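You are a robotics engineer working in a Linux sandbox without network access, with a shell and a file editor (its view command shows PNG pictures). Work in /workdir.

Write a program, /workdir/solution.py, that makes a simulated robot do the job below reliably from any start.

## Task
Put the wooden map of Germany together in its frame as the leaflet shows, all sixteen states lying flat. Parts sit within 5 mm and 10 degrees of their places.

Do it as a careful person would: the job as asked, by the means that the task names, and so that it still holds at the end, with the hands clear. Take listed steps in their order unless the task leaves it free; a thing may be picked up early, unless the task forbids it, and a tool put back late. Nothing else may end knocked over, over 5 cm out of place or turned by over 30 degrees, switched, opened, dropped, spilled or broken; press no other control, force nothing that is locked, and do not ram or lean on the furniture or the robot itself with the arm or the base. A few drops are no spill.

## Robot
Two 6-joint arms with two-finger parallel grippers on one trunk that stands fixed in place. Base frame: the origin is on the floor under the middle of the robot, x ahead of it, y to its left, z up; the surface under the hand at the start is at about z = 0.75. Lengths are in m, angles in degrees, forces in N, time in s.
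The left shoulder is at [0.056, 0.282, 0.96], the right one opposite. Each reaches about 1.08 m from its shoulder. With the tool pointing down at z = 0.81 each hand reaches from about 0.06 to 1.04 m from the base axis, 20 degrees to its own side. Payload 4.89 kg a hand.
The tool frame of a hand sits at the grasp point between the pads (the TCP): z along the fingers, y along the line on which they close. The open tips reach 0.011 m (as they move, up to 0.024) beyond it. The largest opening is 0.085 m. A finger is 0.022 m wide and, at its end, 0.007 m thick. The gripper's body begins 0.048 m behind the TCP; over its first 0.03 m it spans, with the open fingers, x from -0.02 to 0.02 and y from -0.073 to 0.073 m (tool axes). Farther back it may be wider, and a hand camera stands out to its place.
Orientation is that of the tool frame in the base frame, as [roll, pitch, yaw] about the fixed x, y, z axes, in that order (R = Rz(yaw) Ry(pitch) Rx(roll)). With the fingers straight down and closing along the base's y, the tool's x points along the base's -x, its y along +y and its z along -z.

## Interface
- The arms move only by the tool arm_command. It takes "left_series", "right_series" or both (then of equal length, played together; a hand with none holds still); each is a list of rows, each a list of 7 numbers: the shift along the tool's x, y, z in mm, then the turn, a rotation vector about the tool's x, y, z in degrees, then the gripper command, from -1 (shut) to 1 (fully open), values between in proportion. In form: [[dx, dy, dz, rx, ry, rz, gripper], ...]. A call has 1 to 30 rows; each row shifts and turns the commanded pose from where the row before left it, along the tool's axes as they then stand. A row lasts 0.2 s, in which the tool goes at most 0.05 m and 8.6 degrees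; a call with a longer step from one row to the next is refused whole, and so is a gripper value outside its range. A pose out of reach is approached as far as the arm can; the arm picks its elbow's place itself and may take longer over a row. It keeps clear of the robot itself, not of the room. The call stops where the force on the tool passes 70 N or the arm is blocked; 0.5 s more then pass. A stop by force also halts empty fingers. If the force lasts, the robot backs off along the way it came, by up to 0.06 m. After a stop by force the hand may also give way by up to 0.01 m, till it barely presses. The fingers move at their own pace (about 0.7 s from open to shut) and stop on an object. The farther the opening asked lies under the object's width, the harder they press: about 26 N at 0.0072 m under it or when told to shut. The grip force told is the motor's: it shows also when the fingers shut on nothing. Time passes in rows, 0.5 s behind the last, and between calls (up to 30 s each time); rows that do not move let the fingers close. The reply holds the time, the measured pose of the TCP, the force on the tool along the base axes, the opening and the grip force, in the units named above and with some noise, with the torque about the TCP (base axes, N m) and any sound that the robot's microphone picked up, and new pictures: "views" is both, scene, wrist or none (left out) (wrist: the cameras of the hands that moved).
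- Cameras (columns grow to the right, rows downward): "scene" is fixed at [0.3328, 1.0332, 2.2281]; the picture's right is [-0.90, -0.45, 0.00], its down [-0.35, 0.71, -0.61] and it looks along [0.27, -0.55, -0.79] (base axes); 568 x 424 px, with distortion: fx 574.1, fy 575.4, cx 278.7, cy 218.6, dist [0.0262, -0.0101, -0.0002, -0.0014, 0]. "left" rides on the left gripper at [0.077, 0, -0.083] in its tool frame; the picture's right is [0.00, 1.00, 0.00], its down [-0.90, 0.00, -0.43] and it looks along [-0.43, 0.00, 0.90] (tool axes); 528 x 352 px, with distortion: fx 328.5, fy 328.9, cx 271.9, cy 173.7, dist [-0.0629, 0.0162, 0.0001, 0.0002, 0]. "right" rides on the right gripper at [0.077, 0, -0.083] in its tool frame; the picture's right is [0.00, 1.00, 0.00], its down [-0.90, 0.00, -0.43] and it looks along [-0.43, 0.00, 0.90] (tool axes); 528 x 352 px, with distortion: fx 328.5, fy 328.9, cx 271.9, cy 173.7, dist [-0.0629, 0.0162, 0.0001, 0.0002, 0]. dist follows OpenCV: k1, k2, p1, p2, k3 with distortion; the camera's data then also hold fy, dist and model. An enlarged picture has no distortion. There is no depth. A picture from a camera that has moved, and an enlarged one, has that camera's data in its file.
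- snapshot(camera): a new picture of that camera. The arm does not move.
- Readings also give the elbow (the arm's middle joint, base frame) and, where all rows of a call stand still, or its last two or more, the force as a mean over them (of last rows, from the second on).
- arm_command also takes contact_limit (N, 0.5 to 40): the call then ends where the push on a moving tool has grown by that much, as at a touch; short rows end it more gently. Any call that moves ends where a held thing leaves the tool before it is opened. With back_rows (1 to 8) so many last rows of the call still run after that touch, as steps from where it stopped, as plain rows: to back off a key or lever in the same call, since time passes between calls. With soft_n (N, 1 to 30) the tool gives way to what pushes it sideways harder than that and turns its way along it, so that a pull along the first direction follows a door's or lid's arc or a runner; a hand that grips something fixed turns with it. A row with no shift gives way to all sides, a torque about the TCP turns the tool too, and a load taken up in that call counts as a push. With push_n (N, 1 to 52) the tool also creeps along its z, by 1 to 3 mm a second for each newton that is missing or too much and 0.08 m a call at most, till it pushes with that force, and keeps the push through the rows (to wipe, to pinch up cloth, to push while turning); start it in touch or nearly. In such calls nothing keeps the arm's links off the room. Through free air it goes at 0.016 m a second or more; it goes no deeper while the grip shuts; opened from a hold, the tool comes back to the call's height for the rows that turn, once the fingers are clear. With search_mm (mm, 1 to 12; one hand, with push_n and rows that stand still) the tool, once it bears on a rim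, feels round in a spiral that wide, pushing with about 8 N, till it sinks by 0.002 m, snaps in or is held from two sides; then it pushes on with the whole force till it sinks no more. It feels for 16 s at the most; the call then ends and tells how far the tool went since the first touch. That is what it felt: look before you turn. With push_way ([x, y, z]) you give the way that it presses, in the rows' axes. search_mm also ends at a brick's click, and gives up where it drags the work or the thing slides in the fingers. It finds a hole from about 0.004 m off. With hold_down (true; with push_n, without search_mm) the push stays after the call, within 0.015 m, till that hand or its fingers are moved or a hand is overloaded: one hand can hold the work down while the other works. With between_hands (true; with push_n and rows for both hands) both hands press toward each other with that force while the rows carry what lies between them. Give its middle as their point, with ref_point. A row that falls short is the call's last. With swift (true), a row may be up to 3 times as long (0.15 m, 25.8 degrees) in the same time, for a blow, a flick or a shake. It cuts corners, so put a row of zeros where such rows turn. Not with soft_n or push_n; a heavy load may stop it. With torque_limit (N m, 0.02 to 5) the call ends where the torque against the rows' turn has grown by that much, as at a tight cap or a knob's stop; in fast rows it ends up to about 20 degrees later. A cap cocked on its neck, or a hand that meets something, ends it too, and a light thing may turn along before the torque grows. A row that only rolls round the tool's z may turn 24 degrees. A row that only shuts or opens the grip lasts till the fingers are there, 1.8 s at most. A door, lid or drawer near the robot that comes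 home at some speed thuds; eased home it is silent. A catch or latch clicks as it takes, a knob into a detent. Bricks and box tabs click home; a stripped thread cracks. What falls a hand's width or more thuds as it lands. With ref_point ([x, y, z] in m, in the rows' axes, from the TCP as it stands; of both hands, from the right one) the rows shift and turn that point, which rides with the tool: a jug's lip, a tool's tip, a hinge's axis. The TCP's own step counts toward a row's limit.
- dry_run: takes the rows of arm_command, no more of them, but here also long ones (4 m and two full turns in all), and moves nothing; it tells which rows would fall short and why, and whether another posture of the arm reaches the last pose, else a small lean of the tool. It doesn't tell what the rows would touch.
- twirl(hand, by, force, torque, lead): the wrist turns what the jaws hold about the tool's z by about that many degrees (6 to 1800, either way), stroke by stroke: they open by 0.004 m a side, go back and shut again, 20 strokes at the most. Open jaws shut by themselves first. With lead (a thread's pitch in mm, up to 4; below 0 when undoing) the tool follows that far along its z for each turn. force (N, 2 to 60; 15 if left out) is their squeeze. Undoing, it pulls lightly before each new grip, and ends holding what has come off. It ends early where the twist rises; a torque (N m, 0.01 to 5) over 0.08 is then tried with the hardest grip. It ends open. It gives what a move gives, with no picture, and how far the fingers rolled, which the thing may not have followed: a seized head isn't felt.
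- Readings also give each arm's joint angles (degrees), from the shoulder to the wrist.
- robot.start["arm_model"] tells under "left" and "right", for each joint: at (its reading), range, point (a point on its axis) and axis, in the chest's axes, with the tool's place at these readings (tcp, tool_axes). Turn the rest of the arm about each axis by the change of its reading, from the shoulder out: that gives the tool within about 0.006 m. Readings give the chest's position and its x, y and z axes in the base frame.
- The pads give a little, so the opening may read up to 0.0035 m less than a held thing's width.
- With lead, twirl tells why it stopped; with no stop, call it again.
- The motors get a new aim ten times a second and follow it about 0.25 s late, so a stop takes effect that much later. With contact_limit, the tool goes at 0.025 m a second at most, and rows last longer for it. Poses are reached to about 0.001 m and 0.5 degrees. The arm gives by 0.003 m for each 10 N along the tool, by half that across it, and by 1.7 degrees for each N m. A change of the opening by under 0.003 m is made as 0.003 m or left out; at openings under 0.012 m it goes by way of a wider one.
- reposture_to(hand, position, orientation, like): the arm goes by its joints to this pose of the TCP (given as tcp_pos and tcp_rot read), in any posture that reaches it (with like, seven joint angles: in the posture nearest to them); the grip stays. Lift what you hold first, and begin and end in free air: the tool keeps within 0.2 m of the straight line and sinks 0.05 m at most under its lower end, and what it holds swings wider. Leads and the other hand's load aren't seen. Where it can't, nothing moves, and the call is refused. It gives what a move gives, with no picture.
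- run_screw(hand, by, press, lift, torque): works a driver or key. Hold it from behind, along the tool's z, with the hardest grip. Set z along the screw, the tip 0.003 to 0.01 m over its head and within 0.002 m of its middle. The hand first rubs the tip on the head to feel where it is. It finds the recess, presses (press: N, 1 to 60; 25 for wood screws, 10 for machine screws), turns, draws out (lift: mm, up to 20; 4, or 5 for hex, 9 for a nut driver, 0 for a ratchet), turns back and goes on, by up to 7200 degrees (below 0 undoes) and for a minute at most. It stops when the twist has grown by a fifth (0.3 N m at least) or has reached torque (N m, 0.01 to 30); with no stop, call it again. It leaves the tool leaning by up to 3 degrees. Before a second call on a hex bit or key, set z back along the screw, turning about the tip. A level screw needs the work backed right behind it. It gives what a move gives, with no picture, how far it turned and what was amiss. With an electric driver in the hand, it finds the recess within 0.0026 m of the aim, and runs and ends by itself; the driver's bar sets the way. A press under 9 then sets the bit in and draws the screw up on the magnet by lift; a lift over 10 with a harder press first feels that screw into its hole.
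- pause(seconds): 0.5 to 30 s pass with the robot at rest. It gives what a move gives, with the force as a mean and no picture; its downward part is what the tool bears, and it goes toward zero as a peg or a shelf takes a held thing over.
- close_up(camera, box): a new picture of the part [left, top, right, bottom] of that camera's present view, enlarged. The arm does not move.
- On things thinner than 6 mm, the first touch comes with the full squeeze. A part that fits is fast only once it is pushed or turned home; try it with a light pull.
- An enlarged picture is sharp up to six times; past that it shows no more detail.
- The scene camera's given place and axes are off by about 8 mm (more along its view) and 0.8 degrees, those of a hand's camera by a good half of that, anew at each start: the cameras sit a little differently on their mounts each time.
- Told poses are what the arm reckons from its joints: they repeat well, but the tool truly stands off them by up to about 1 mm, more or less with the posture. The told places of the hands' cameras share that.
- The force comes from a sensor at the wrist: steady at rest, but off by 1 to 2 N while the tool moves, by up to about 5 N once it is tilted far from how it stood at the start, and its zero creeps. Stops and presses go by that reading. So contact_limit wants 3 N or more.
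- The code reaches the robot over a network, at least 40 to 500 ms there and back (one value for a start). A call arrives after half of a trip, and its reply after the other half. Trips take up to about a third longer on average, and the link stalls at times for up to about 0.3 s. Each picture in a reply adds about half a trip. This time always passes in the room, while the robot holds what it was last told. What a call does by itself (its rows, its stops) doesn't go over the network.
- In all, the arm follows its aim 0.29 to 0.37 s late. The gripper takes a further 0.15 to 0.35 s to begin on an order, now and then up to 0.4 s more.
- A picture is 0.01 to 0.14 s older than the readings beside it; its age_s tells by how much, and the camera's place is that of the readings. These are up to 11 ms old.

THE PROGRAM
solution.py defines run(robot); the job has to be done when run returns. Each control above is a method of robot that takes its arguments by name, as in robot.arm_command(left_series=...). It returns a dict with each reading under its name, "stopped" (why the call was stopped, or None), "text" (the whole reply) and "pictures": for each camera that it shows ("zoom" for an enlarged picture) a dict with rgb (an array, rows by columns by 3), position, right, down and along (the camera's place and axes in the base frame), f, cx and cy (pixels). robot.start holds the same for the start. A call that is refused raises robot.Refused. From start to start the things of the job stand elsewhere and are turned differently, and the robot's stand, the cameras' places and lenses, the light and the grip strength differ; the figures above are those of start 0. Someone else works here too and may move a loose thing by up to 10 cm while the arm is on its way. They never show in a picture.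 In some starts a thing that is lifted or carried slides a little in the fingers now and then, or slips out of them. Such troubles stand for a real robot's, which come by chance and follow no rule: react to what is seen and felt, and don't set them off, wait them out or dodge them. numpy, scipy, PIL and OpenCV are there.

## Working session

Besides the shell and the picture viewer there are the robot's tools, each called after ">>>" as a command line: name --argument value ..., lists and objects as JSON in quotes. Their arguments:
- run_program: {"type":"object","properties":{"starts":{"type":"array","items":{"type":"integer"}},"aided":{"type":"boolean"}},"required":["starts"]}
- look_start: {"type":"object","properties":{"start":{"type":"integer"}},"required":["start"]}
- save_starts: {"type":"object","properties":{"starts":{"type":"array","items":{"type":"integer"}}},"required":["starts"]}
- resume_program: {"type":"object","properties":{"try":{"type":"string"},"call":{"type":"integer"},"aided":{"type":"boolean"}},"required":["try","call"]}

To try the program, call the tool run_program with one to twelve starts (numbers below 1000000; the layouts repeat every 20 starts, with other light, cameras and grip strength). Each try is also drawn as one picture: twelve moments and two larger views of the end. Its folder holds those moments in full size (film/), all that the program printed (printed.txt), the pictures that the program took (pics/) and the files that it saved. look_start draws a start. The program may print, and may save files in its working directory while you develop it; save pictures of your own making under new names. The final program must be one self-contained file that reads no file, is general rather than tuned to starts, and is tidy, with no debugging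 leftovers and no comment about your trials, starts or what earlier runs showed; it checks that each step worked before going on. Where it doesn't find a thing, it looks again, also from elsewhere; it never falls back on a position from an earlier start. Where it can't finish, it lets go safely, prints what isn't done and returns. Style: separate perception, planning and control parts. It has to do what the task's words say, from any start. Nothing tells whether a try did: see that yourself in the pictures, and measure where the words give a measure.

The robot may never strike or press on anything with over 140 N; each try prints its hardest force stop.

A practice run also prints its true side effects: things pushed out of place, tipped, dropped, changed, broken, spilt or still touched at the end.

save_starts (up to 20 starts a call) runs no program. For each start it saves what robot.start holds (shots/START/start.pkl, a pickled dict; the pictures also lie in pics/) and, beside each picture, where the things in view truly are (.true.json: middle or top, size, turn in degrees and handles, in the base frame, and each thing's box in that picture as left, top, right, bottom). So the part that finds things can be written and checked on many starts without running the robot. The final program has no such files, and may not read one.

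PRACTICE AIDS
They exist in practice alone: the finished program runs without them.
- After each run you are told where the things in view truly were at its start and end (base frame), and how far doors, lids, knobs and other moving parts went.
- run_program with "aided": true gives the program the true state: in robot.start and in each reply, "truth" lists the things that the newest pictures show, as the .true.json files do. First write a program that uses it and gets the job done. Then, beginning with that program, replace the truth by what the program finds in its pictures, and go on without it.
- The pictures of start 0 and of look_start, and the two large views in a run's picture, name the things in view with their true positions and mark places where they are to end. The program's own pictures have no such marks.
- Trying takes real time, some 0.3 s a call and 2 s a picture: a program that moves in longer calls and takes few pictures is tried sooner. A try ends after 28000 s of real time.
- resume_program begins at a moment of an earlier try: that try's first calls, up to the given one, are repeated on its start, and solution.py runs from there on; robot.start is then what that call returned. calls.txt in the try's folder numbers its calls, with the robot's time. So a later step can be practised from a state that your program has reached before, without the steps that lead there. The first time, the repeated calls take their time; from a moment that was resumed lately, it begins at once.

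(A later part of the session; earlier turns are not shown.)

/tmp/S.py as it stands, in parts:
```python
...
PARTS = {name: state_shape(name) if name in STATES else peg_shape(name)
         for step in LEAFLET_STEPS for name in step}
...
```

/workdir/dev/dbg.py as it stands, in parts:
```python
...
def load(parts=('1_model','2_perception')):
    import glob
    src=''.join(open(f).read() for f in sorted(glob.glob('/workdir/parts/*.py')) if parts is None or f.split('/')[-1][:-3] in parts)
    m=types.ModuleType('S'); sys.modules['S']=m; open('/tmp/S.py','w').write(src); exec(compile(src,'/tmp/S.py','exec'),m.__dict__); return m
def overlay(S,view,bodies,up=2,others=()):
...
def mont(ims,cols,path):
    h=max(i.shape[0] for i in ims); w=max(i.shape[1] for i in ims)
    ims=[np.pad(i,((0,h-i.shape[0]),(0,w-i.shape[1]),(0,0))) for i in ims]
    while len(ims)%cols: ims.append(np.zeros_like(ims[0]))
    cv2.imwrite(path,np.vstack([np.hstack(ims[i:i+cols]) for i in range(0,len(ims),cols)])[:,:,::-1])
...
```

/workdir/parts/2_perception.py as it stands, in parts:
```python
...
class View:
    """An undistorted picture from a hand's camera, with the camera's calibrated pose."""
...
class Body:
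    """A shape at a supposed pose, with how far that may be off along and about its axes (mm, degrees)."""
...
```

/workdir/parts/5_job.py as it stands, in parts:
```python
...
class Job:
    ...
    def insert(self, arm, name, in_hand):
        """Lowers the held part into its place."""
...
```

>>> run_program --starts '[3]'

```text
start 3: the program ran to its end; ended at 1849 s after 1059 calls; force stops 0; side effects: none; picture: runs/006_start3/film.png
truly, at the start (base frame, m): map frame middle [0.664, 0.057, 0.757], turned -90.0 degrees; bavaria piece middle [0.576, 0.303, 0.766], turned -21.0 degrees; lower saxony piece middle [0.574, -0.173, 0.766], turned -157.0 degrees; north rhine-westphalia piece middle [0.776, -0.332, 0.766], turned -88.0 degrees; baden-wuerttemberg piece middle [0.794, 0.293, 0.766], turned -159.0 degrees; brandenburg piece middle [0.571, 0.445, 0.766], turned -154.0 degrees; mecklenburg piece middle [0.554, -0.329, 0.766], turned -95.0 degrees; saxony-anhalt piece middle [0.781, -0.189, 0.766], turned -150.0 degrees; hesse piece middle [0.73, 0.56, 0.762], turned -89.0 degrees; rhineland-palatinate piece middle [0.673, 0.448, 0.766], turned -32.0 degrees; saxony piece middle [0.615, -0.337, 0.766], turned -99.0 degrees; thuringia piece middle [0.732, -0.248, 0.766], turned -105.0 degrees; schleswig-holstein piece middle [0.748, 0.374, 0.766], turned -113.0 degrees; saarland piece middle [0.685, 0.341, 0.766], turned -72.0 degrees; hamburg peg middle [0.693, -0.326, 0.766], turned 57.0 degrees; bremen peg middle [0.704, -0.378, 0.766], turned 64.0 degrees
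truly, at the end (base frame, m): map frame middle [0.664, 0.058, 0.757], turned -90.0 degrees; bavaria piece middle [0.578, 0.034, 0.77], turned -90.0 degrees; lower saxony piece middle [0.723, 0.091, 0.77], turned -90.0 degrees; baden-wuerttemberg piece middle [0.567, 0.093, 0.77], turned -90.0 degrees; brandenburg piece middle [0.718, -0.006, 0.77], turned -90.0 degrees; mecklenburg piece middle [0.775, 0.008, 0.77], turned -90.0 degrees; saxony-anhalt piece middle [0.699, 0.023, 0.77], turned -89.0 degrees; hesse piece middle [0.641, 0.094, 0.77], turned -90.0 degrees; rhineland-palatinate piece middle [0.618, 0.137, 0.77], turned -90.0 degrees; saxony piece middle [0.658, -0.018, 0.77], turned -89.0 degrees; thuringia piece middle [0.657, 0.038, 0.77], turned -90.0 degrees; schleswig-holstein piece middle [0.785, 0.075, 0.77], turned -89.0 degrees; saarland piece middle [0.685, 0.341, 0.766], turned -72.0 degrees; hamburg peg middle [0.758, 0.07, 0.77], turned 98.0 degrees; bremen peg middle [0.745, 0.095, 0.77], turned 50.0 degrees; berlin peg middle [0.715, -0.017, 0.77], turned -76.0 degrees
Bavaria: stopped in row 7 (left hand): the force on the tool changed by as much as was asked; the commanded pose now lies on the row's line, as far along as the tool got
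Bavaria: it was not where it had been
Saarland: it was not where it had been
Saarland: it was not where it had been
Saarland: it was not where it had been
Saarland: it was not where it had been
Saarland: it was not where it had been
Saarland: it was not where it had been
Saarland: it was not where it had been
Saarland: it was not where it had been
Berlin: it does not go in
Berlin: it is not to be found
Berlin: it is not to be found
Berlin: it is not to be found
Berlin: the arm fell short
Berlin: the arm fell short
Berlin: it is not to be found
Berlin: it is not to be found
Bremen: it was not where it had been
Bremen: it does not go in
Bremen: the fingers missed the knob
Bremen: the arm fell short
Bremen: the arm fell short
Bremen: stopped in row 5 (left hand): the force on the tool changed by as much as was asked; the commanded pose now lies on the row's line, as far along as the tool got
Bremen: stopped in row 3 (left hand): the held thing left the tool; the commanded pose is now the measured one
Bremen: it was not where it had been
Hamburg: it does not lie flat in its place
Hamburg: it was not where it had been
Hamburg: stopped in row 6 (left hand): the force on the tool changed by as much as was asked; the commanded pose now lies on the row's line, as far along as the tool got
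Hamburg: the arm fell short
Hamburg: it was not where it had been
Hamburg: stopped in row 3 (left hand): the force on the tool changed by as much as was asked; the commanded pose now lies on the row's line, as far along as the tool got
Hamburg: it was not where it had been
Hamburg: stopped in row 4 (right hand): the force on the tool changed by as much as was asked; the commanded pose now lies on the row's line, as far along as the tool got
Not in the frame: Saarland, Berlin, Bremen, Hamburg
robot time 1848, real 2794, cpu 77, pictures 322
```

```bash
cd /workdir && ls runs/006_start3 && grep -v nudge runs/006_start3/dev.txt | cut -c1-250 | head -125
```

```text
calls.txt
dev.txt
film
film.png
log.pkl
pics
printed.txt
solution.py
calib left [6.39, -2.54, 5.57, -0.22, 0.61, 0.3] frame [664.54, 56.73, 762.97, 0.04, -0.11, -89.63]
  [0] examine v6 Saarland sup 0.78/111 sw 0.16 moved [-0.62, -1.84, 2.58, -0.24, -0.47, -0.25] cred 0.78 at [685.7, 339.6, 755.5] -72.3 lean 0.6
  [1] examine v7 Hamburg sup 0.49/130 sw -0.06 moved [1.3, 3.85, -2.63, 4.35, -0.37, 2.93] cred 0.49 at [531.0, 454.8, 750.7] 2.9 lean 4.4
  [2] examine v8 Bremen sup 0.56/127 sw 0.10 moved [-0.77, -0.73, 6.95, 17.19, -12.77, 3.2] cred 0.56 at [563.0, 437.1, 761.8] 1.3 lean 21.4
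  [3] examine v9 Bremen sup 0.55/132 sw -0.01 moved [3.73, -1.42, -0.51, -4.2, -8.23, -0.89] cred 0.55 at [678.7, 337.4, 752.5] -0.6 lean 9.3
recognise left v5 missing ['North Rh', 'Saxony-A', 'Lower Sa', 'Mecklenb', 'Schleswi', 'Hesse', 'Thuringi', 'Saxony', 'Berlin', 'Bremen', 'Hamburg'] t=31.0
  [4] examine v11 Berlin sup 0.95/127 sw 0.08 moved [0.07, -0.08, 0.05, -0.41, -0.44, 3.78] cred 0.95 at [691.0, 290.4, 753.4] 3.8 lean 0.6
recognise left v10 missing ['North Rh', 'Saxony-A', 'Lower Sa', 'Mecklenb', 'Hesse', 'Thuringi', 'Saxony', 'Bremen', 'Hamburg'] t=37.4
calib right [2.42, 3.86, -8.71, 0.45, -0.07, 0.18] frame [664.51, 57.68, 762.88, 0.03, -0.03, -89.69]
recognise right v16 missing ['North Rh', 'Saxony-A', 'Hesse', 'Bremen', 'Hamburg'] t=68.4
  [5] examine v18 Hamburg sup 0.93/130 sw -0.10 moved [0.9, -2.75, -1.84, -0.42, -0.43, -4.77] cred 0.93 at [693.3, -327.9, 751.0] -4.8 lean 0.6
  [6] examine v19 Bremen sup 0.82/133 sw -0.11 moved [0.48, -1.16, -2.46, 0.99, -0.36, 0.82] cred 0.82 at [704.7, -381.3, 749.3] 0.8 lean 0.9
recognise right v17 missing ['Hesse'] t=72.4
recognise right v20 missing ['Hesse'] t=76.7
recognise left v21 missing ['Hesse'] t=85.5
recognise right v22 missing ['Hesse'] t=92.9
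recognise left v23 missing [] t=99.1
== North Rhine-Westphalia right cost 1.1 tilt 0 heading 12->10 direct True t=99.1 cpu=10
  [7] examine v24 North Rhine- sup 0.92/206 sw 0.07 moved [-0.5, 0.19, 0.41, 0.06, 0.06, 0.04] cred 0.92 at [784.2, -331.3, 754.9] -88.0 lean 0.2
  took, opening 12.0
  [8] sight v25 North Rhine- sup 0.75/140 sw 0.07 moved [0.21, -0.3, 0.53, -0.64, 0.31, 0.39] | off [0.26, -0.24, 38.86, -0.36, 0.4, 0.35] | frame 1.00/482 [0.1, -0.1, -0.1, -0.0, -0.0, -0.0] nb 
  [9] sight v26 North Rhine- sup 0.87/138 sw 0.13 moved [-0.46, -0.25, -0.13, 0.34, -0.15, -0.08] | off [-0.26, -0.93, 7.81, 0.16, -0.24, 0.26] | frame 1.00/340 [-0.2, -0.3, 0.1, -0.0, 0.0, 0.0] nb 
    felt down: 1.21
  [10] check v27 North Rhine- sup 0.98/196 sw 0.02 moved [0.43, -0.03, 0.72, 0.98, -0.16, -0.19] | off [0.34, -0.02, 0.83, 0.97, -0.19, -0.23] | frame 0.99/532 [0.1, 0.0, -0.2, 0.0, 0.0, 0.0] nb 
== Saxony-Anhalt right cost 1.3 tilt 0 heading 29->90 direct True t=147.6 cpu=11
  [11] examine v28 Saxony-Anhal sup 0.83/183 sw 0.23 moved [0.33, -0.41, 0.61, -0.17, 0.06, 0.12] cred 0.83 at [780.0, -180.1, 754.9] -150.5 lean 0.0
  took, opening 12.0
  [12] sight v29 Saxony-Anhal sup 0.89/117 sw 0.04 moved [-0.65, -0.12, -0.21, 0.32, 0.11, -0.18] | off [-0.41, -0.69, 38.57, -0.0, 0.33, -0.28] | frame 0.94/569 [-0.1, 0.5, 0.1, 0.0, -0.0, -0.0] nb 0.7
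  [13] sight v30 Saxony-Anhal sup 0.79/117 sw 0.12 moved [0.01, 0.21, 0.12, 0.43, 0.15, -0.29] | off [-0.29, 0.24, 7.62, 0.54, 0.15, -0.59] | frame 0.97/403 [0.3, 0.1, 0.3, -0.0, 0.0, 0.0] nb 
    felt down: 0.52
  [14] check v31 Saxony-Anhal sup 0.92/176 sw 0.17 moved [0.48, -0.51, 0.34, 0.33, 0.5, 0.64] | off [0.61, -0.07, 0.41, 0.31, 0.44, 0.64] | frame 0.95/565 [-0.1, -0.4, -0.1, 0.0, 0.1, 0.0] nb 0.9
== Brandenburg left cost 2.2 tilt 0 heading -84->-20 direct True t=187.5 cpu=11
  [15] examine v32 Brandenburg sup 0.86/216 sw 0.22 moved [0.44, 0.2, 0.25, -0.1, 0.05, 0.1] cred 0.86 at [540.8, 454.9, 754.5] -154.0 lean 0.3
  took, opening 12.0
  [16] sight v33 Brandenburg sup 0.78/113 sw 0.04 moved [-0.32, -0.71, -0.6, 0.4, -0.21, -0.05] | off [-1.37, -2.17, 38.42, 0.44, -0.15, -0.17] | frame 1.00/358 [0.9, 0.3, -0.1, 0.1, -0.0, 0.0] nb 1.0 0.8
  [17] sight v34 Brandenburg sup 0.86/113 sw 0.11 moved [0.05, -0.24, 0.35, -0.17, 0.03, 0.0] | off [-0.4, 0.3, 8.82, 0.03, 0.21, 0.21] | frame 1.00/223 [0.1, -0.1, 0.1, 0.0, -0.0, 0.0] nb 0.8
    felt down: 0.72
  [18] check v35 Brandenburg sup 0.86/214 sw 0.02 moved [-0.05, -0.42, 0.56, 0.5, 0.31, 0.51] | off [0.42, -0.17, 0.55, 0.52, 0.32, 0.48] | frame 1.00/409 [-0.3, 0.1, 0.0, -0.0, -0.0, -0.0] nb 1.0 0.9
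== Lower Saxony left cost 0.8 tilt 0 heading -127->-60 direct True t=240.5 cpu=12
  [19] examine v36 Lower Saxony sup 0.87/316 sw 0.14 moved [0.56, 0.81, 0.06, 0.04, -0.01, 0.05] cred 0.87 at [552.4, -177.0, 755.1] -157.1 lean 0.1
  took, opening 12.0
  [20] sight v37 Lower Saxony sup 0.85/256 sw 0.04 moved [-0.15, -0.67, 0.2, 0.03, -0.1, -0.18] | off [0.05, -1.15, 38.58, 0.04, -0.36, -0.23] | frame 1.00/286 [0.1, 0.0, -0.1, 0.1, -0.0, -0.0] nb 0.9 0.7 1.0
  [21] sight v38 Lower Saxony sup 0.90/257 sw 0.13 moved [-0.24, 0.05, -0.16, 0.07, -0.12, 0.01] | off [0.35, 0.51, 8.77, 0.23, 0.17, -0.25] | frame 1.00/192 [-0.2, -0.0, -0.2, -0.0, -0.0, 0.0] nb 0.9 0.8
    felt down: 1.18
  [22] check v39 Lower Saxony sup 0.95/312 sw -0.00 moved [0.31, 0.42, 1.15, 0.31, -0.06, 0.28] | off [0.52, 0.31, 1.09, 0.34, -0.1, 0.39] | frame 1.00/384 [0.0, 0.1, 0.1, -0.0, 0.0, -0.0] nb 0.9 0.9 0.8
== Mecklenburg right cost 0.9 tilt 0 heading -26->-20 direct True t=289.2 cpu=12
  [23] examine v40 Mecklenburg sup 0.92/204 sw 0.20 moved [-0.02, -0.01, 0.49, 0.12, -0.12, -0.04] cred 0.92 at [553.8, -334.9, 754.6] -95.6 lean 0.2
  took, opening 12.0
  [24] sight v41 Mecklenburg sup 0.79/140 sw 0.15 moved [-0.05, -0.05, 0.11, -0.06, 0.13, -0.07] | off [0.73, 0.0, 38.75, 0.46, 0.18, -0.01] | frame 1.00/246 [-0.8, -0.3, 1.0, -0.4, 0.1, -0.1] nb 1.0 0.9 0.9
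  [25] sight v42 Mecklenburg sup 0.91/140 sw 0.19 moved [0.31, 0.05, 0.03, 0.07, 0.07, -0.01] | off [-0.15, 1.17, 8.94, -0.01, 0.23, -0.52] | frame 0.94/206 [0.2, -0.2, 0.2, -0.2, 0.2, -0.0] nb 1.0 0.9 0.8
    felt down: 0.93
  [26] check v43 Mecklenburg sup 0.91/188 sw 0.03 moved [-0.93, 0.49, 1.38, 0.82, 0.04, -0.06] | off [-0.15, 0.51, 1.24, 0.64, 0.17, -0.34] | frame 0.90/340 [-0.5, 0.2, -0.3, 0.2, -0.1, 0.0] nb 0.9 0.9 0.9
== Schleswig-Holstein left cost 1.1 tilt 0 heading 17->40 direct True t=340.0 cpu=13
  [27] examine v44 Schleswig-Ho sup 0.85/163 sw 0.18 moved [0.15, -0.56, 0.82, -0.08, 0.04, 0.04] cred 0.85 at [760.5, 376.2, 754.8] -113.1 lean 0.4
  took, opening 12.0
  [28] sight v45 Schleswig-Ho sup 0.79/84 sw 0.05 moved [0.11, -0.52, 0.29, -0.16, -0.55, -0.25] | off [-0.19, -2.01, 37.68, -0.19, -0.18, -0.31] | frame 0.93/230 [1.3, 0.1, 0.4, -0.0, -0.4, 0.2] nb 0.9 1.0 1.0 0.9 0.9
  [29] sight v46 Schleswig-Ho sup 0.90/84 sw 0.08 moved [0.02, -0.23, 0.01, -0.34, 0.2, 0.09] | off [-0.2, 0.07, 8.61, -0.06, 0.33, 0.27] | frame 0.83/180 [-0.0, 0.1, 0.1, -0.1, 0.0, 0.0] nb 1.0 1.0 1.0 0.9 0.9
    felt down: 1.21
  [30] check v47 Schleswig-Ho sup 0.79/163 sw 0.22 moved [-0.3, -0.01, 0.7, 1.27, 0.17, 0.53] | off [-0.6, 0.13, 0.62, 1.1, 0.19, 0.54] | frame 0.98/303 [0.0, 0.1, -0.3, 0.2, -0.0, -0.0] nb 0.8 1.0 1.0 0.9 0.9
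== Bavaria left cost 0.8 tilt 0 heading 49->-20 direct True t=390.0 cpu=13
  [31] examine v48 Bavaria sup 0.93/307 sw 0.14 moved [0.02, 0.06, -0.26, -0.01, 0.03, 0.0] cred 0.93 at [579.0, 310.3, 754.7] -21.4 lean 0.2
  !! take: stopped in row 7 (left hand): the force on the tool changed by as much as was asked; the commanded pose now lies on the row's line, as far along as the tool got t=399.9
== Bavaria left cost 0.8 tilt 0 heading 49->-20 direct True t=403.6 cpu=13
  [32] examine v49 Bavaria sup 0.13/310 sw -0.03 moved [2.13, -0.01, -2.32, -0.04, 0.05, -0.39] cred 0.13 at [581.0, 309.6, 752.4] -21.8 lean 0.2
recognise left v50 missing [] t=411.1
  !! take: it was not where it had been t=411.1
== Bavaria left cost 0.8 tilt 0 heading 48->-20 direct True t=411.1 cpu=14
  [33] examine v51 Bavaria sup 0.93/309 sw 0.13 moved [-0.24, -0.25, 0.2, -0.11, -0.01, -0.03] cred 0.93 at [607.2, 300.2, 754.8] -22.3 lean 0.2
  took, opening 12.0
  [34] sight v52 Bavaria sup 0.95/255 sw 0.04 moved [0.83, -0.15, 0.22, 0.12, 0.02, -0.08] | off [1.18, 1.72, 38.34, -0.14, -0.24, -0.01] | frame 0.95/329 [-0.1, -0.3, -0.5, 0.4, 0.1, -0.1] nb 0.9
  [35] sight v53 Bavaria sup 0.93/256 sw 0.03 moved [0.17, 0.17, -0.11, -0.04, -0.01, 0.04] | off [-0.05, 0.25, 8.49, 0.45, -0.02, 0.01] | frame 0.97/222 [0.1, 0.0, -0.3, -0.2, 0.0, 0.0] nb 0.9
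    felt down: 1.29
  [36] check v54 Bavaria sup 0.89/303 sw 0.05 moved [-0.2, 0.21, 1.12, 0.19, -0.15, 0.02] | off [-0.25, 0.09, 1.03, -0.1, -0.01, 0.03] | frame 0.95/409 [0.0, 0.1, 0.4, 0.3, -0.1, -0.0] nb 0.9 1.0 1.0
== Baden-Wuerttemberg left cost 0.9 tilt 0 heading -29->40 direct True t=449.8 cpu=14
  [37] examine v55 Baden-Wuertt sup 0.91/210 sw 0.09 moved [1.53, -0.94, 1.19, 0.02, 0.05, 0.1] cred 0.91 at [793.5, 286.9, 755.3] -159.1 lean 0.3
  took, opening 12.0
  [38] sight v56 Baden-Wuertt sup 0.90/154 sw -0.02 moved [0.09, -0.35, -0.31, -0.16, 0.14, -0.19] | off [0.91, 0.27, 38.11, -0.26, 0.32, -0.12] | frame 0.90/255 [0.0, -0.0, 0.1, -0.2, -0.1, -0.0] nb 0.8 1.0 0.9
  [39] sight v57 Baden-Wuertt sup 0.96/155 sw 0.01 moved [0.03, -0.18, -0.1, 0.06, 0.06, -0.08] | off [0.25, 0.23, 7.78, 0.41, 0.32, 0.24] | frame 0.96/178 [-0.0, -0.1, 0.1, 0.0, -0.1, 0.0] nb 0.8
    felt down: 0.59
  [40] check v58 Baden-Wuertt sup 0.94/208 sw -0.03 moved [0.06, -0.7, 0.94, 0.14, 0.72, -0.3] | off [0.03, -0.75, 0.86, 0.26, 0.62, -0.16] | frame 0.86/331 [0.1, 0.1, -0.2, -0.1, 0.1, -0.1] nb 1.0 0.8 1.0 1.0 0.9
== Saarland left cost 0.9 tilt 0 heading 48->30 direct True t=495.8 cpu=15
  [41] examine v59 Saarland sup 0.19/110 sw -0.03 moved [0.8, -0.38, -1.01, 0.02, -0.08, 0.57] cred 0.19 at [685.6, 338.8, 754.5] -71.8 lean 0.6
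  [42] examine v61 Saarland sup 0.88/114 sw 0.25 moved [-0.09, -0.19, 1.24, 1.04, -0.26, 0.4] cred 0.88 at [686.1, 339.8, 754.1] -71.6 lean 1.3
recognise left v60 missing [] t=505.2
  !! take: it was not where it had been t=505.2
== Saarland left cost 0.0 tilt 0 heading 28->10 direct True t=505.2 cpu=15
  [43] examine v62 Saarland sup 0.24/109 sw -0.04 moved [0.26, 0.28, -1.21, -0.04, -0.15, -1.16] cred 0.24 at [686.5, 339.7, 752.9] -72.8 lean 1.3
  [44] examine v64 Saarland sup 0.92/114 sw 0.25 moved [-0.06, -0.07, 0.86, 1.07, -0.15, 0.46] cred 0.92 at [686.3, 339.7, 754.1] -71.5 lean 1.3
recognise left v63 missing [] t=512.9
  !! take: it was not where it had been t=512.9
== Saarland left cost 0.0 tilt 0 heading 28->10 direct True t=512.9 cpu=16
  [45] examine v65 Saarland sup 0.39/109 sw 0.02 moved [0.01, 0.37, -0.53, 0.2, 0.21, 0.16] cred 0.39 at [686.7, 339.8, 753.6] -71.4 lean 1.4
  [46] examine v67 Saarland sup 0.91/114 sw 0.27 moved [-0.06, -0.12, 0.96, 1.11, -0.24, 0.52] cred 0.91 at [686.3, 339.8, 754.2] -71.6 lean 1.3
recognise left v66 missing [] t=520.7
  !! take: it was not where it had been t=520.7
== Saarland left cost 0.0 tilt 0 heading 28->10 direct True t=520.7 cpu=16
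  [47] examine v68 Saarland sup 0.29/109 sw -0.06 moved [0.29, 0.84, -2.13, 0.13, -0.18, -0.08] cred 0.29 at [687.2, 339.8, 752.1] -71.7 lean 1.5
  [48] examine v70 Saarland sup 0.87/114 sw 0.29 moved [-0.08, -0.22, 0.99, 0.72, -0.28, 0.34] cred 0.87 at [686.3, 339.8, 754.2] -71.7 lean 1.0
recognise left v69 missing [] t=528.4
  !! take: it was not where it had been t=528.4
== Saarland left cost 0.0 tilt 0 heading 28->10 direct True t=528.4 cpu=17
  [49] examine v71 Saarland sup 0.28/109 sw 0.01 moved [-0.23, 0.08, -0.21, 0.07, 0.07, 0.26] cred 0.28 at [686.4, 340.1, 754.0] -71.5 lean 1.0
  [50] examine v73 Saarland sup 0.89/114 sw 0.26 moved [-0.03, -0.2, 0.95, 0.74, -0.15, 0.29] cred 0.89 at [686.1, 339.8, 754.2] -71.6 lean 1.0
recognise left v72 missing [] t=536.1
  !! take: it was not where it had been t=536.1
== Saarland left cost 0.0 tilt 0 heading 28->10 direct True t=536.1 cpu=17
  [51] examine v74 Saarland sup 0.21/109 sw -0.02 moved [0.3, 0.15, -0.84, 0.2, -0.27, 1.09] cred 0.21 at [686.4, 339.6, 753.3] -70.5 lean 1.3
  [52] examine v76 Saarland sup 0.89/114 sw 0.27 moved [-0.08, -0.1, 0.74, 0.93, -0.34, 0.21] cred 0.89 at [686.4, 339.9, 754.0] -71.7 lean 1.2
recognise left v75 missing [] t=543.9
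  !! take: it was not where it had been t=543.9
== Saarland left cost 0.0 tilt 0 heading 28->10 direct True t=543.9 cpu=18
  [53] examine v77 Saarland sup 0.24/109 sw -0.04 moved [0.32, 0.48, -1.45, 0.18, -0.19, -0.65] cred 0.24 at [686.9, 339.8, 752.5] -72.4 lean 1.4
  [54] examine v79 Saarland sup 0.87/114 sw 0.26 moved [-0.08, -0.12, 0.93, 0.92, -0.18, 0.43] cred 0.87 at [686.4, 339.7, 754.1] -71.6 lean 1.1
recognise left v78 missing [] t=551.7
  !! take: it was not where it had been t=551.7
== Saarland left cost 0.0 tilt 0 heading 28->10 direct True t=551.7 cpu=18
  [55] examine v80 Saarland sup 0.43/109 sw 0.04 moved [-0.33, -0.03, 0.01, 0.09, 0.22, 0.16] cred 0.43 at [686.3, 340.0, 754.1] -71.4 lean 1.2
  [56] examine v82 Saarland sup 0.88/114 sw 0.23 moved [-0.12, -0.18, 1.05, 0.91, -0.3, 0.42] cred 0.88 at [686.2, 339.9, 754.3] -71.7 lean 1.2
recognise left v81 missing [] t=559.5
  !! take: it was not where it had been t=559.5
== Rhineland-Palatinate left cost 0.9 tilt 0 heading 18->-40 direct True t=559.5 cpu=19
  [57] examine v83 Rhineland-Pa sup 0.89/186 sw 0.16 moved [-0.4, -0.29, -0.02, 0.03, -0.04, -0.19] cred 0.89 at [673.4, 456.0, 754.6] -31.8 lean 0.1
  took, opening 12.0
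  [58] sight v84 Rhineland-Pa sup 0.70/112 sw -0.07 moved [0.19, -1.67, 2.61, -0.89, 1.42, -1.73] | off [2.05, -0.89, 39.9, -0.71, 1.65, -1.67] | frame 0.87/270 [-0.2, -0.3, 0.6, -0.0, -0.2, -0.1] nb 1.0 0.8 0.8
  [59] sight v85 Rhineland-Pa sup 0.85/110 sw -0.10 moved [0.23, 1.44, -1.84, 1.13, -1.1, 1.94] | off [0.44, 0.97, 6.96, 1.0, -1.2, 1.96] | frame 0.95/192 [-0.4, 0.1, -0.2, 0.0, 0.1, -0.0] nb 1.0 0.8 0.8
```

View /workdir/runs/006_start3/film.png

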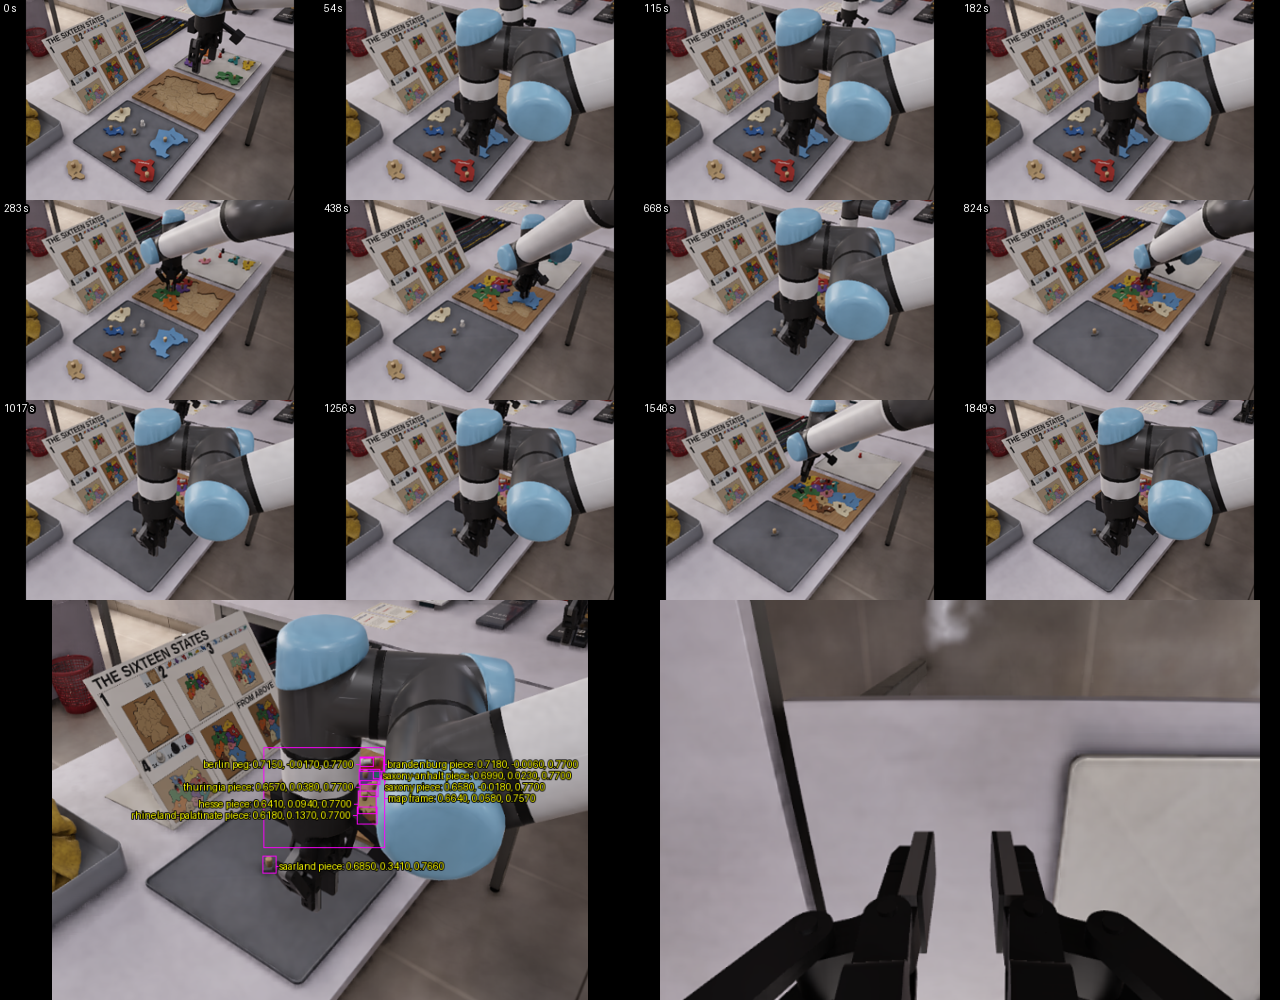

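```bash
cd /workdir && cat >> dev/dbg.py <<'EOF'
class Run:
    def __init__(s,S,path):
        import glob
        path=sorted(glob.glob(f'/workdir/runs/{path}*'))[0]
        s.S=S; s.V,s.L=pickle.load(open(path+'/log.pkl','rb'))
    def view(s,i):
        pic,c,tool,op=s.V[i]; p=dict(pic); p['rgb']=cv2.imdecode(pic['png'],1); v=s.S.View(p,c,tool,op); v.index=i; return v
    def entry(s,k,key='before'):
        S=s.S; e=s.L[k]; bodies=[]
        for b in e['bodies']:
            x=S.Body(S.FRAME if b['name']=='frame' else S.PARTS[b['name']],b['supposed'],b['slack'],parent=bodies[0] if b['child'] else None,held=b['held'],sunk=b['sunk'])
            x.local=b[key]
            if key=='local': x.swell=b['swell']
            bodies.append(x)
        return [s.view(i) for i in e['views']],bodies,e
def label(im,t):
    cv2.putText(im,t,(4,18),0,0.6,(255,255,0),1,cv2.LINE_AA); return im
EOF
cat > sh.py <<'EOF'
import sys; sys.path.insert(0,'dev')
from dbg import *
# sh.py run cols up entries...   (vN = raw view)
S=load(None); R=Run(S,sys.argv[1]); ims=[]; up=int(sys.argv[3])
for a in sys.argv[4:]:
    if a[0]=='v': ims.append(label(cv2.resize(R.view(int(a[1:])).rgb.astype('u1'),None,fx=up,fy=up,interpolation=cv2.INTER_CUBIC),a)); continue
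    vs,bs,e=R.entry(int(a),'local')
    for v in vs: ims.append(label(overlay(S,v,bs,up),f"[{a}] {e['ctx']} v{v.index} {bs[-1].shape.name}"))
mont(ims,int(sys.argv[2]),'v/a.png')
EOF
python3 sh.py 006 2 2 41 42 9 59; grep -v nudge runs/006_start3/dev.txt | cut -c1-220 | sed -n 126,215p
```

```text
    felt down: 1.03
  [60] check v86 Rhineland-Pa sup 0.79/185 sw -0.06 moved [0.1, 0.83, 1.31, 1.49, 0.12, 0.75] | off [0.12, 0.65, 1.12, 1.44, 0.17, 0.69] | frame 0.89/284 [-0.0, 0.3, 0.3, 0.1, -0.0, 0.0] nb 1.0 1.0 0.9 0.7 0.9
== Hesse left cost 1.1 tilt 0 heading -8->-10 direct True t=605.7 cpu=20
  [61] examine v87 Hesse sup 0.86/187 sw 0.11 moved [0.32, 0.23, -0.55, 0.26, 0.17, -0.07] cred 0.86 at [741.8, 556.8, 750.9] -88.5 lean 0.5
  took, opening 12.0
  [62] sight v88 Hesse sup 0.81/113 sw 0.16 moved [0.3, 0.2, -0.08, 0.04, -0.08, -0.28] | off [0.95, 0.31, 37.49, -0.19, -0.51, -0.6] | frame 0.94/286 [0.3, 0.2, -1.0, 0.0, 0.4, 0.1] nb 0.8 1.0 1.0 0.6 0.9 0.9 0.8
  [63] sight v89 Hesse sup 0.88/113 sw 0.22 moved [-0.01, -0.01, -0.26, 0.02, -0.01, 0.0] | off [0.25, 0.37, 7.41, -0.02, 0.26, -0.17] | frame 0.92/194 [0.1, 0.1, 0.1, -0.1, -0.1, 0.1] nb 1.0 0.8 0.9 0.8
    felt down: 0.01
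  [64] check v90 Hesse sup 0.88/178 sw -0.05 moved [0.02, -0.25, 0.88, 0.15, 0.15, -0.34] | off [0.25, 0.09, 0.94, -0.01, 0.04, -0.67] | frame 0.96/305 [-0.1, -0.1, -0.1, 0.2, 0.1, -0.1] nb 0.9 1.0 0.8 0.8 0.9 0.9 0.9 0.
== Thuringia right cost 1.2 tilt 0 heading 14->30 direct True t=652.7 cpu=20
  [65] examine v91 Thuringia sup 0.79/162 sw 0.03 moved [0.14, -1.52, 1.34, -0.33, -0.11, 0.25] cred 0.79 at [731.9, -236.6, 755.6] -105.4 lean 0.3
  took, opening 11.6
  [66] sight v92 Thuringia sup 0.86/84 sw 0.10 moved [-0.08, 0.23, -0.08, -0.04, 0.02, 0.05] | off [0.5, 2.16, 38.18, -0.26, 0.04, -0.17] | frame 0.94/311 [-0.6, -0.5, 0.2, -0.2, 0.0, -0.1] nb 1.0 0.8 0.9 1.0 0.9 0.8 0.6
  [67] sight v93 Thuringia sup 0.74/84 sw 0.11 moved [-0.07, -0.25, 0.19, -0.31, 0.15, 0.28] | off [-0.39, -0.24, 8.94, -0.37, -0.2, 0.08] | frame 0.90/204 [-0.0, 0.2, -0.1, 0.1, 0.0, 0.0] nb 1.0 0.8 0.9 0.8 0.9 1.0
    felt down: 1.44
  [68] check v94 Thuringia sup 0.90/162 sw -0.06 moved [0.58, -0.12, 1.94, -0.56, -0.66, 0.09] | off [0.54, 0.11, 1.77, -0.45, -0.78, -0.17] | frame 0.89/356 [0.0, -0.0, 0.2, -0.1, 0.1, -0.0] nb 0.9 1.0 0.9 0.9 1.0 1.0 0
== Saxony right cost 1.1 tilt 0 heading 21->30 direct True t=703.9 cpu=21
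  [69] examine v95 Saxony sup 0.87/189 sw 0.21 moved [0.26, -0.26, 0.21, -0.19, -0.16, -0.05] cred 0.87 at [619.4, -331.0, 754.9] -99.1 lean 0.4
  took, opening 12.0
  [70] sight v96 Saxony sup 0.81/118 sw 0.05 moved [-0.38, 0.0, -0.19, -0.02, 0.07, -0.08] | off [-0.2, 1.34, 37.55, -0.24, 0.42, -0.3] | frame 0.98/179 [0.1, -0.1, 0.5, -0.0, -0.2, -0.0] nb 1.0 0.8 1.0 0.9 1.0 0.7 1.0 0
  [71] sight v97 Saxony sup 0.85/117 sw -0.02 moved [-0.39, -0.54, 0.81, 0.18, -0.33, -0.02] | off [-0.19, -0.13, 9.59, 0.3, -0.37, -0.33] | frame 1.00/146 [-0.2, 0.2, -0.2, -0.0, 0.1, 0.0] nb 1.0 0.9 0.9 1.0 0.8 1.0 1.0
    felt down: 1.20
  [72] check v98 Saxony sup 0.88/182 sw 0.13 moved [0.28, 0.68, 0.46, -0.08, -0.66, 0.46] | off [0.37, 0.78, -0.08, -0.05, -0.47, 0.04] | frame 0.96/227 [-0.1, 0.0, 0.3, -0.0, -0.2, 0.0] nb 1.0 1.0 0.9 0.6 1.0 1.0 0.9 1.
== Berlin left cost 0.0 tilt 0 heading 4->0 direct True t=750.9 cpu=22
  [73] examine v99 Berlin sup 0.79/130 sw 0.03 moved [0.89, 0.05, -1.6, 0.02, 0.42, 5.53] cred 0.79 at [691.9, 290.5, 751.8] 9.3 lean 0.5
  took, opening 11.6
  [74] sight v100 Berlin sup 0.90/97 sw -0.11 moved [1.25, -0.35, -2.52, 0.71, 3.8, -0.02] | off [0.59, 0.57, 34.55, -2.54, 3.88, 90.12] | frame 0.96/249 [0.7, 0.1, -0.4, 0.1, 0.0, -0.0] nb 0.9 0.9 0.9 0.9 1.0 1.0 1.0 0.
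  [75] sight v102 Berlin sup 0.84/100 sw -0.20 moved [0.07, -0.22, -0.19, -0.77, 0.09, 0.0] | off [0.86, 1.02, 7.89, -0.88, -0.53, 90.13] | frame 0.86/162 [-0.1, -0.2, 0.3, -0.2, -0.0, 0.0] nb 1.0 0.9 0.8 0.9 1.0 1.0 0.9
    felt down: 2.09
  [76] sight v104 Berlin sup 0.80/97 sw -0.09 moved [0.72, -0.16, -0.28, -0.12, 0.29, 0.04] | off [1.08, 1.6, 9.02, -0.13, -0.01, 90.16] | frame 0.83/165 [-0.1, 0.3, -0.3, 0.1, -0.0, -0.0] nb 1.0 0.9 0.8 0.9 1.0 1.0 0.9 
    felt down: 2.22
  [77] sight v106 Berlin sup 0.82/121 sw -0.00 moved [-4.14, -1.24, -0.24, -1.93, 16.2, -0.08] | off [0.42, -3.4, 8.72, -14.46, 11.11, 89.35] | frame 0.82/166 [0.3, -0.2, 0.3, 0.0, -0.0, 0.0] nb 1.0 0.9 0.8 0.9 1.0 1.0 0
    felt down: 3.39
  [78] sight v108 Berlin sup 0.76/122 sw -0.03 moved [-0.87, -2.78, 1.01, -9.5, -0.58, -0.05] | off [2.7, 0.85, 9.62, -7.23, -8.14, 89.37] | frame 0.72/276 [-0.1, -0.5, -0.1, -0.0, 0.1, -0.1] nb 1.0 0.9 0.8 0.8 1.0 1.0 0
    felt down: 3.71
  [79] sight v110 Berlin sup 0.85/119 sw -0.12 moved [-8.39, -0.52, 4.25, -0.79, 1.28, 0.12] | off [0.67, -7.77, 12.51, -1.53, 0.52, 89.69] | frame 0.71/328 [-0.3, 0.1, 0.2, 0.0, -0.0, 0.0] nb 0.8 0.9 0.9 0.8 1.0 0.8 1.0
    felt down: 6.37
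  [80] examine v113 Berlin sup 0.50/127 sw 0.05 moved [-1.19, -0.81, 1.19, 0.14, 0.15, 1.52] cred 0.50 at [713.7, -17.0, 754.2] 1.5 lean 0.2
  [81] examine v114 Berlin sup 0.54/126 sw 0.07 moved [-0.93, -0.8, 3.17, -1.65, 0.02, -2.91] cred 0.54 at [710.9, -17.0, 764.6] -2.9 lean 1.6
recognise right v112 missing ['Berlin'] t=884.5
  [82] examine v116 Berlin sup 0.23/120 sw -0.04 moved [-6.68, 0.26, -80.8, -0.12, 0.08, 2.01] cred 0.23 at [705.4, -17.5, 680.8] 2.0 lean 0.1
recognise right v115 missing ['Berlin'] t=888.4
  [83] examine v118 Berlin sup 0.68/128 sw 0.14 moved [2.64, 0.02, 3.03, -0.32, -13.11, 1.76] cred 0.68 at [717.5, -15.9, 755.2] 1.8 lean 13.2
  [84] examine v119 Berlin sup 0.44/130 sw 0.11 moved [-6.89, 0.24, 17.88, -0.3, -9.08, 0.93] cred 0.44 at [701.9, -15.5, 778.4] 0.9 lean 9.1
recognise right v117 missing ['Berlin'] t=892.2
recognise left v120 missing ['Berlin'] t=904.2
  [85] examine v122 Berlin sup 0.52/126 sw 0.08 moved [0.9, -1.79, 1.73, -8.21, -2.43, 3.66] cred 0.52 at [723.5, -17.8, 754.8] 3.8 lean 8.6
  [86] examine v123 Berlin sup 0.50/126 sw 0.04 moved [1.16, -2.06, 1.54, -9.14, -3.63, 2.86] cred 0.50 at [721.6, -16.2, 762.2] 3.1 lean 9.9
  [87] examine v124 Berlin sup 0.63/126 sw -0.02 moved [0.88, -2.33, -0.02, -11.93, -0.29, -0.06] cred 0.63 at [714.7, -17.4, 760.0] -0.0 lean 11.9
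recognise left v121 missing ['Berlin'] t=907.4
recognise left v125 missing ['Berlin'] t=913.0
recognise left v126 missing ['Berlin'] t=916.3
  [88] examine v128 Berlin sup 0.21/133 sw -0.02 moved [0.85, 0.22, 0.34, 0.11, 0.05, 1.12] cred 0.21 at [1064.6, 301.6, 752.3] 1.1 lean 0.1
recognise left v127 missing ['Berlin'] t=919.3
recognise left v129 missing ['Berlin'] t=923.6
recognise left v130 missing ['Berlin'] t=926.5
recognise left v131 missing ['Berlin'] t=930.4
recognise left v132 missing ['Berlin'] t=935.5
recognise right v133 missing ['Berlin'] t=942.6
recognise right v134 missing ['Berlin'] t=945.8
recognise right v135 missing ['Berlin'] t=948.8
recognise right v136 missing ['Berlin'] t=952.6
recognise right v137 missing ['Berlin'] t=955.6
recognise right v138 missing ['Berlin'] t=959.4
recognise right v139 missing ['Berlin'] t=964.5
recognise left v140 missing ['Berlin'] t=973.0
  [89] examine v142 Berlin sup 0.53/126 sw 0.02 moved [1.28, -2.3, 0.21, -7.45, -2.94, 0.14] cred 0.53 at [724.0, -18.2, 753.0] 0.3 lean 8.0
  [90] examine v143 Berlin sup 0.55/126 sw -0.03 moved [1.47, -2.58, -0.1, -8.63, -3.58, 0.06] cred 0.55 at [722.1, -16.6, 760.3] 0.3 lean 9.4
recognise left v141 missing ['Berlin'] t=976.2
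recognise left v144 missing ['Berlin'] t=981.4
recognise left v145 missing ['Berlin'] t=984.6
  [91] examine v147 Berlin sup 0.48/124 sw -0.09 moved [0.92, 0.25, -0.47, 0.32, 0.33, -4.94] cred 0.48 at [1065.2, 300.9, 751.6] -4.9 lean 0.4
recognise left v146 missing ['Berlin'] t=987.5
recognise left v148 missing ['Berlin'] t=991.9
recognise left v149 missing ['Berlin'] t=994.9
recognise left v150 missing ['Berlin'] t=998.6
recognise left v151 missing ['Berlin'] t=1003.9
recognise right v152 missing ['Berlin'] t=1011.0
recognise right v153 missing ['Berlin'] t=1014.1
recognise right v154 missing ['Berlin'] t=1017.1
recognise right v155 missing ['Berlin'] t=1021.0
recognise right v156 missing ['Berlin'] t=1024.0
recognise right v157 missing ['Berlin'] t=1027.8
recognise right v158 missing ['Berlin'] t=1033.1
recognise left v159 missing ['Berlin'] t=1041.6
  [92] examine v161 Berlin sup 0.52/126 sw 0.06 moved [1.05, -1.95, 1.4, -8.0, -2.98, 1.19] cred 0.52 at [723.7, -18.2, 754.2] 1.4 lean 8.6
  [93] examine v162 Berlin sup 0.52/125 sw 0.11 moved [4.29, -0.94, 2.18, -6.88, -15.5, 3.36] cred 0.52 at [716.1, -19.8, 755.0] 4.4 lean 17.0
  [94] examine v163 Berlin sup 0.58/126 sw 0.00 moved [1.27, -2.36, 0.85, -8.86, -3.82, -0.08] cred 0.58 at [721.7, -16.7, 761.1] 0.2 lean 9.8
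recognise left v160 missing ['Berlin'] t=1044.8
recognise left v164 missing ['Berlin'] t=1050.2
```

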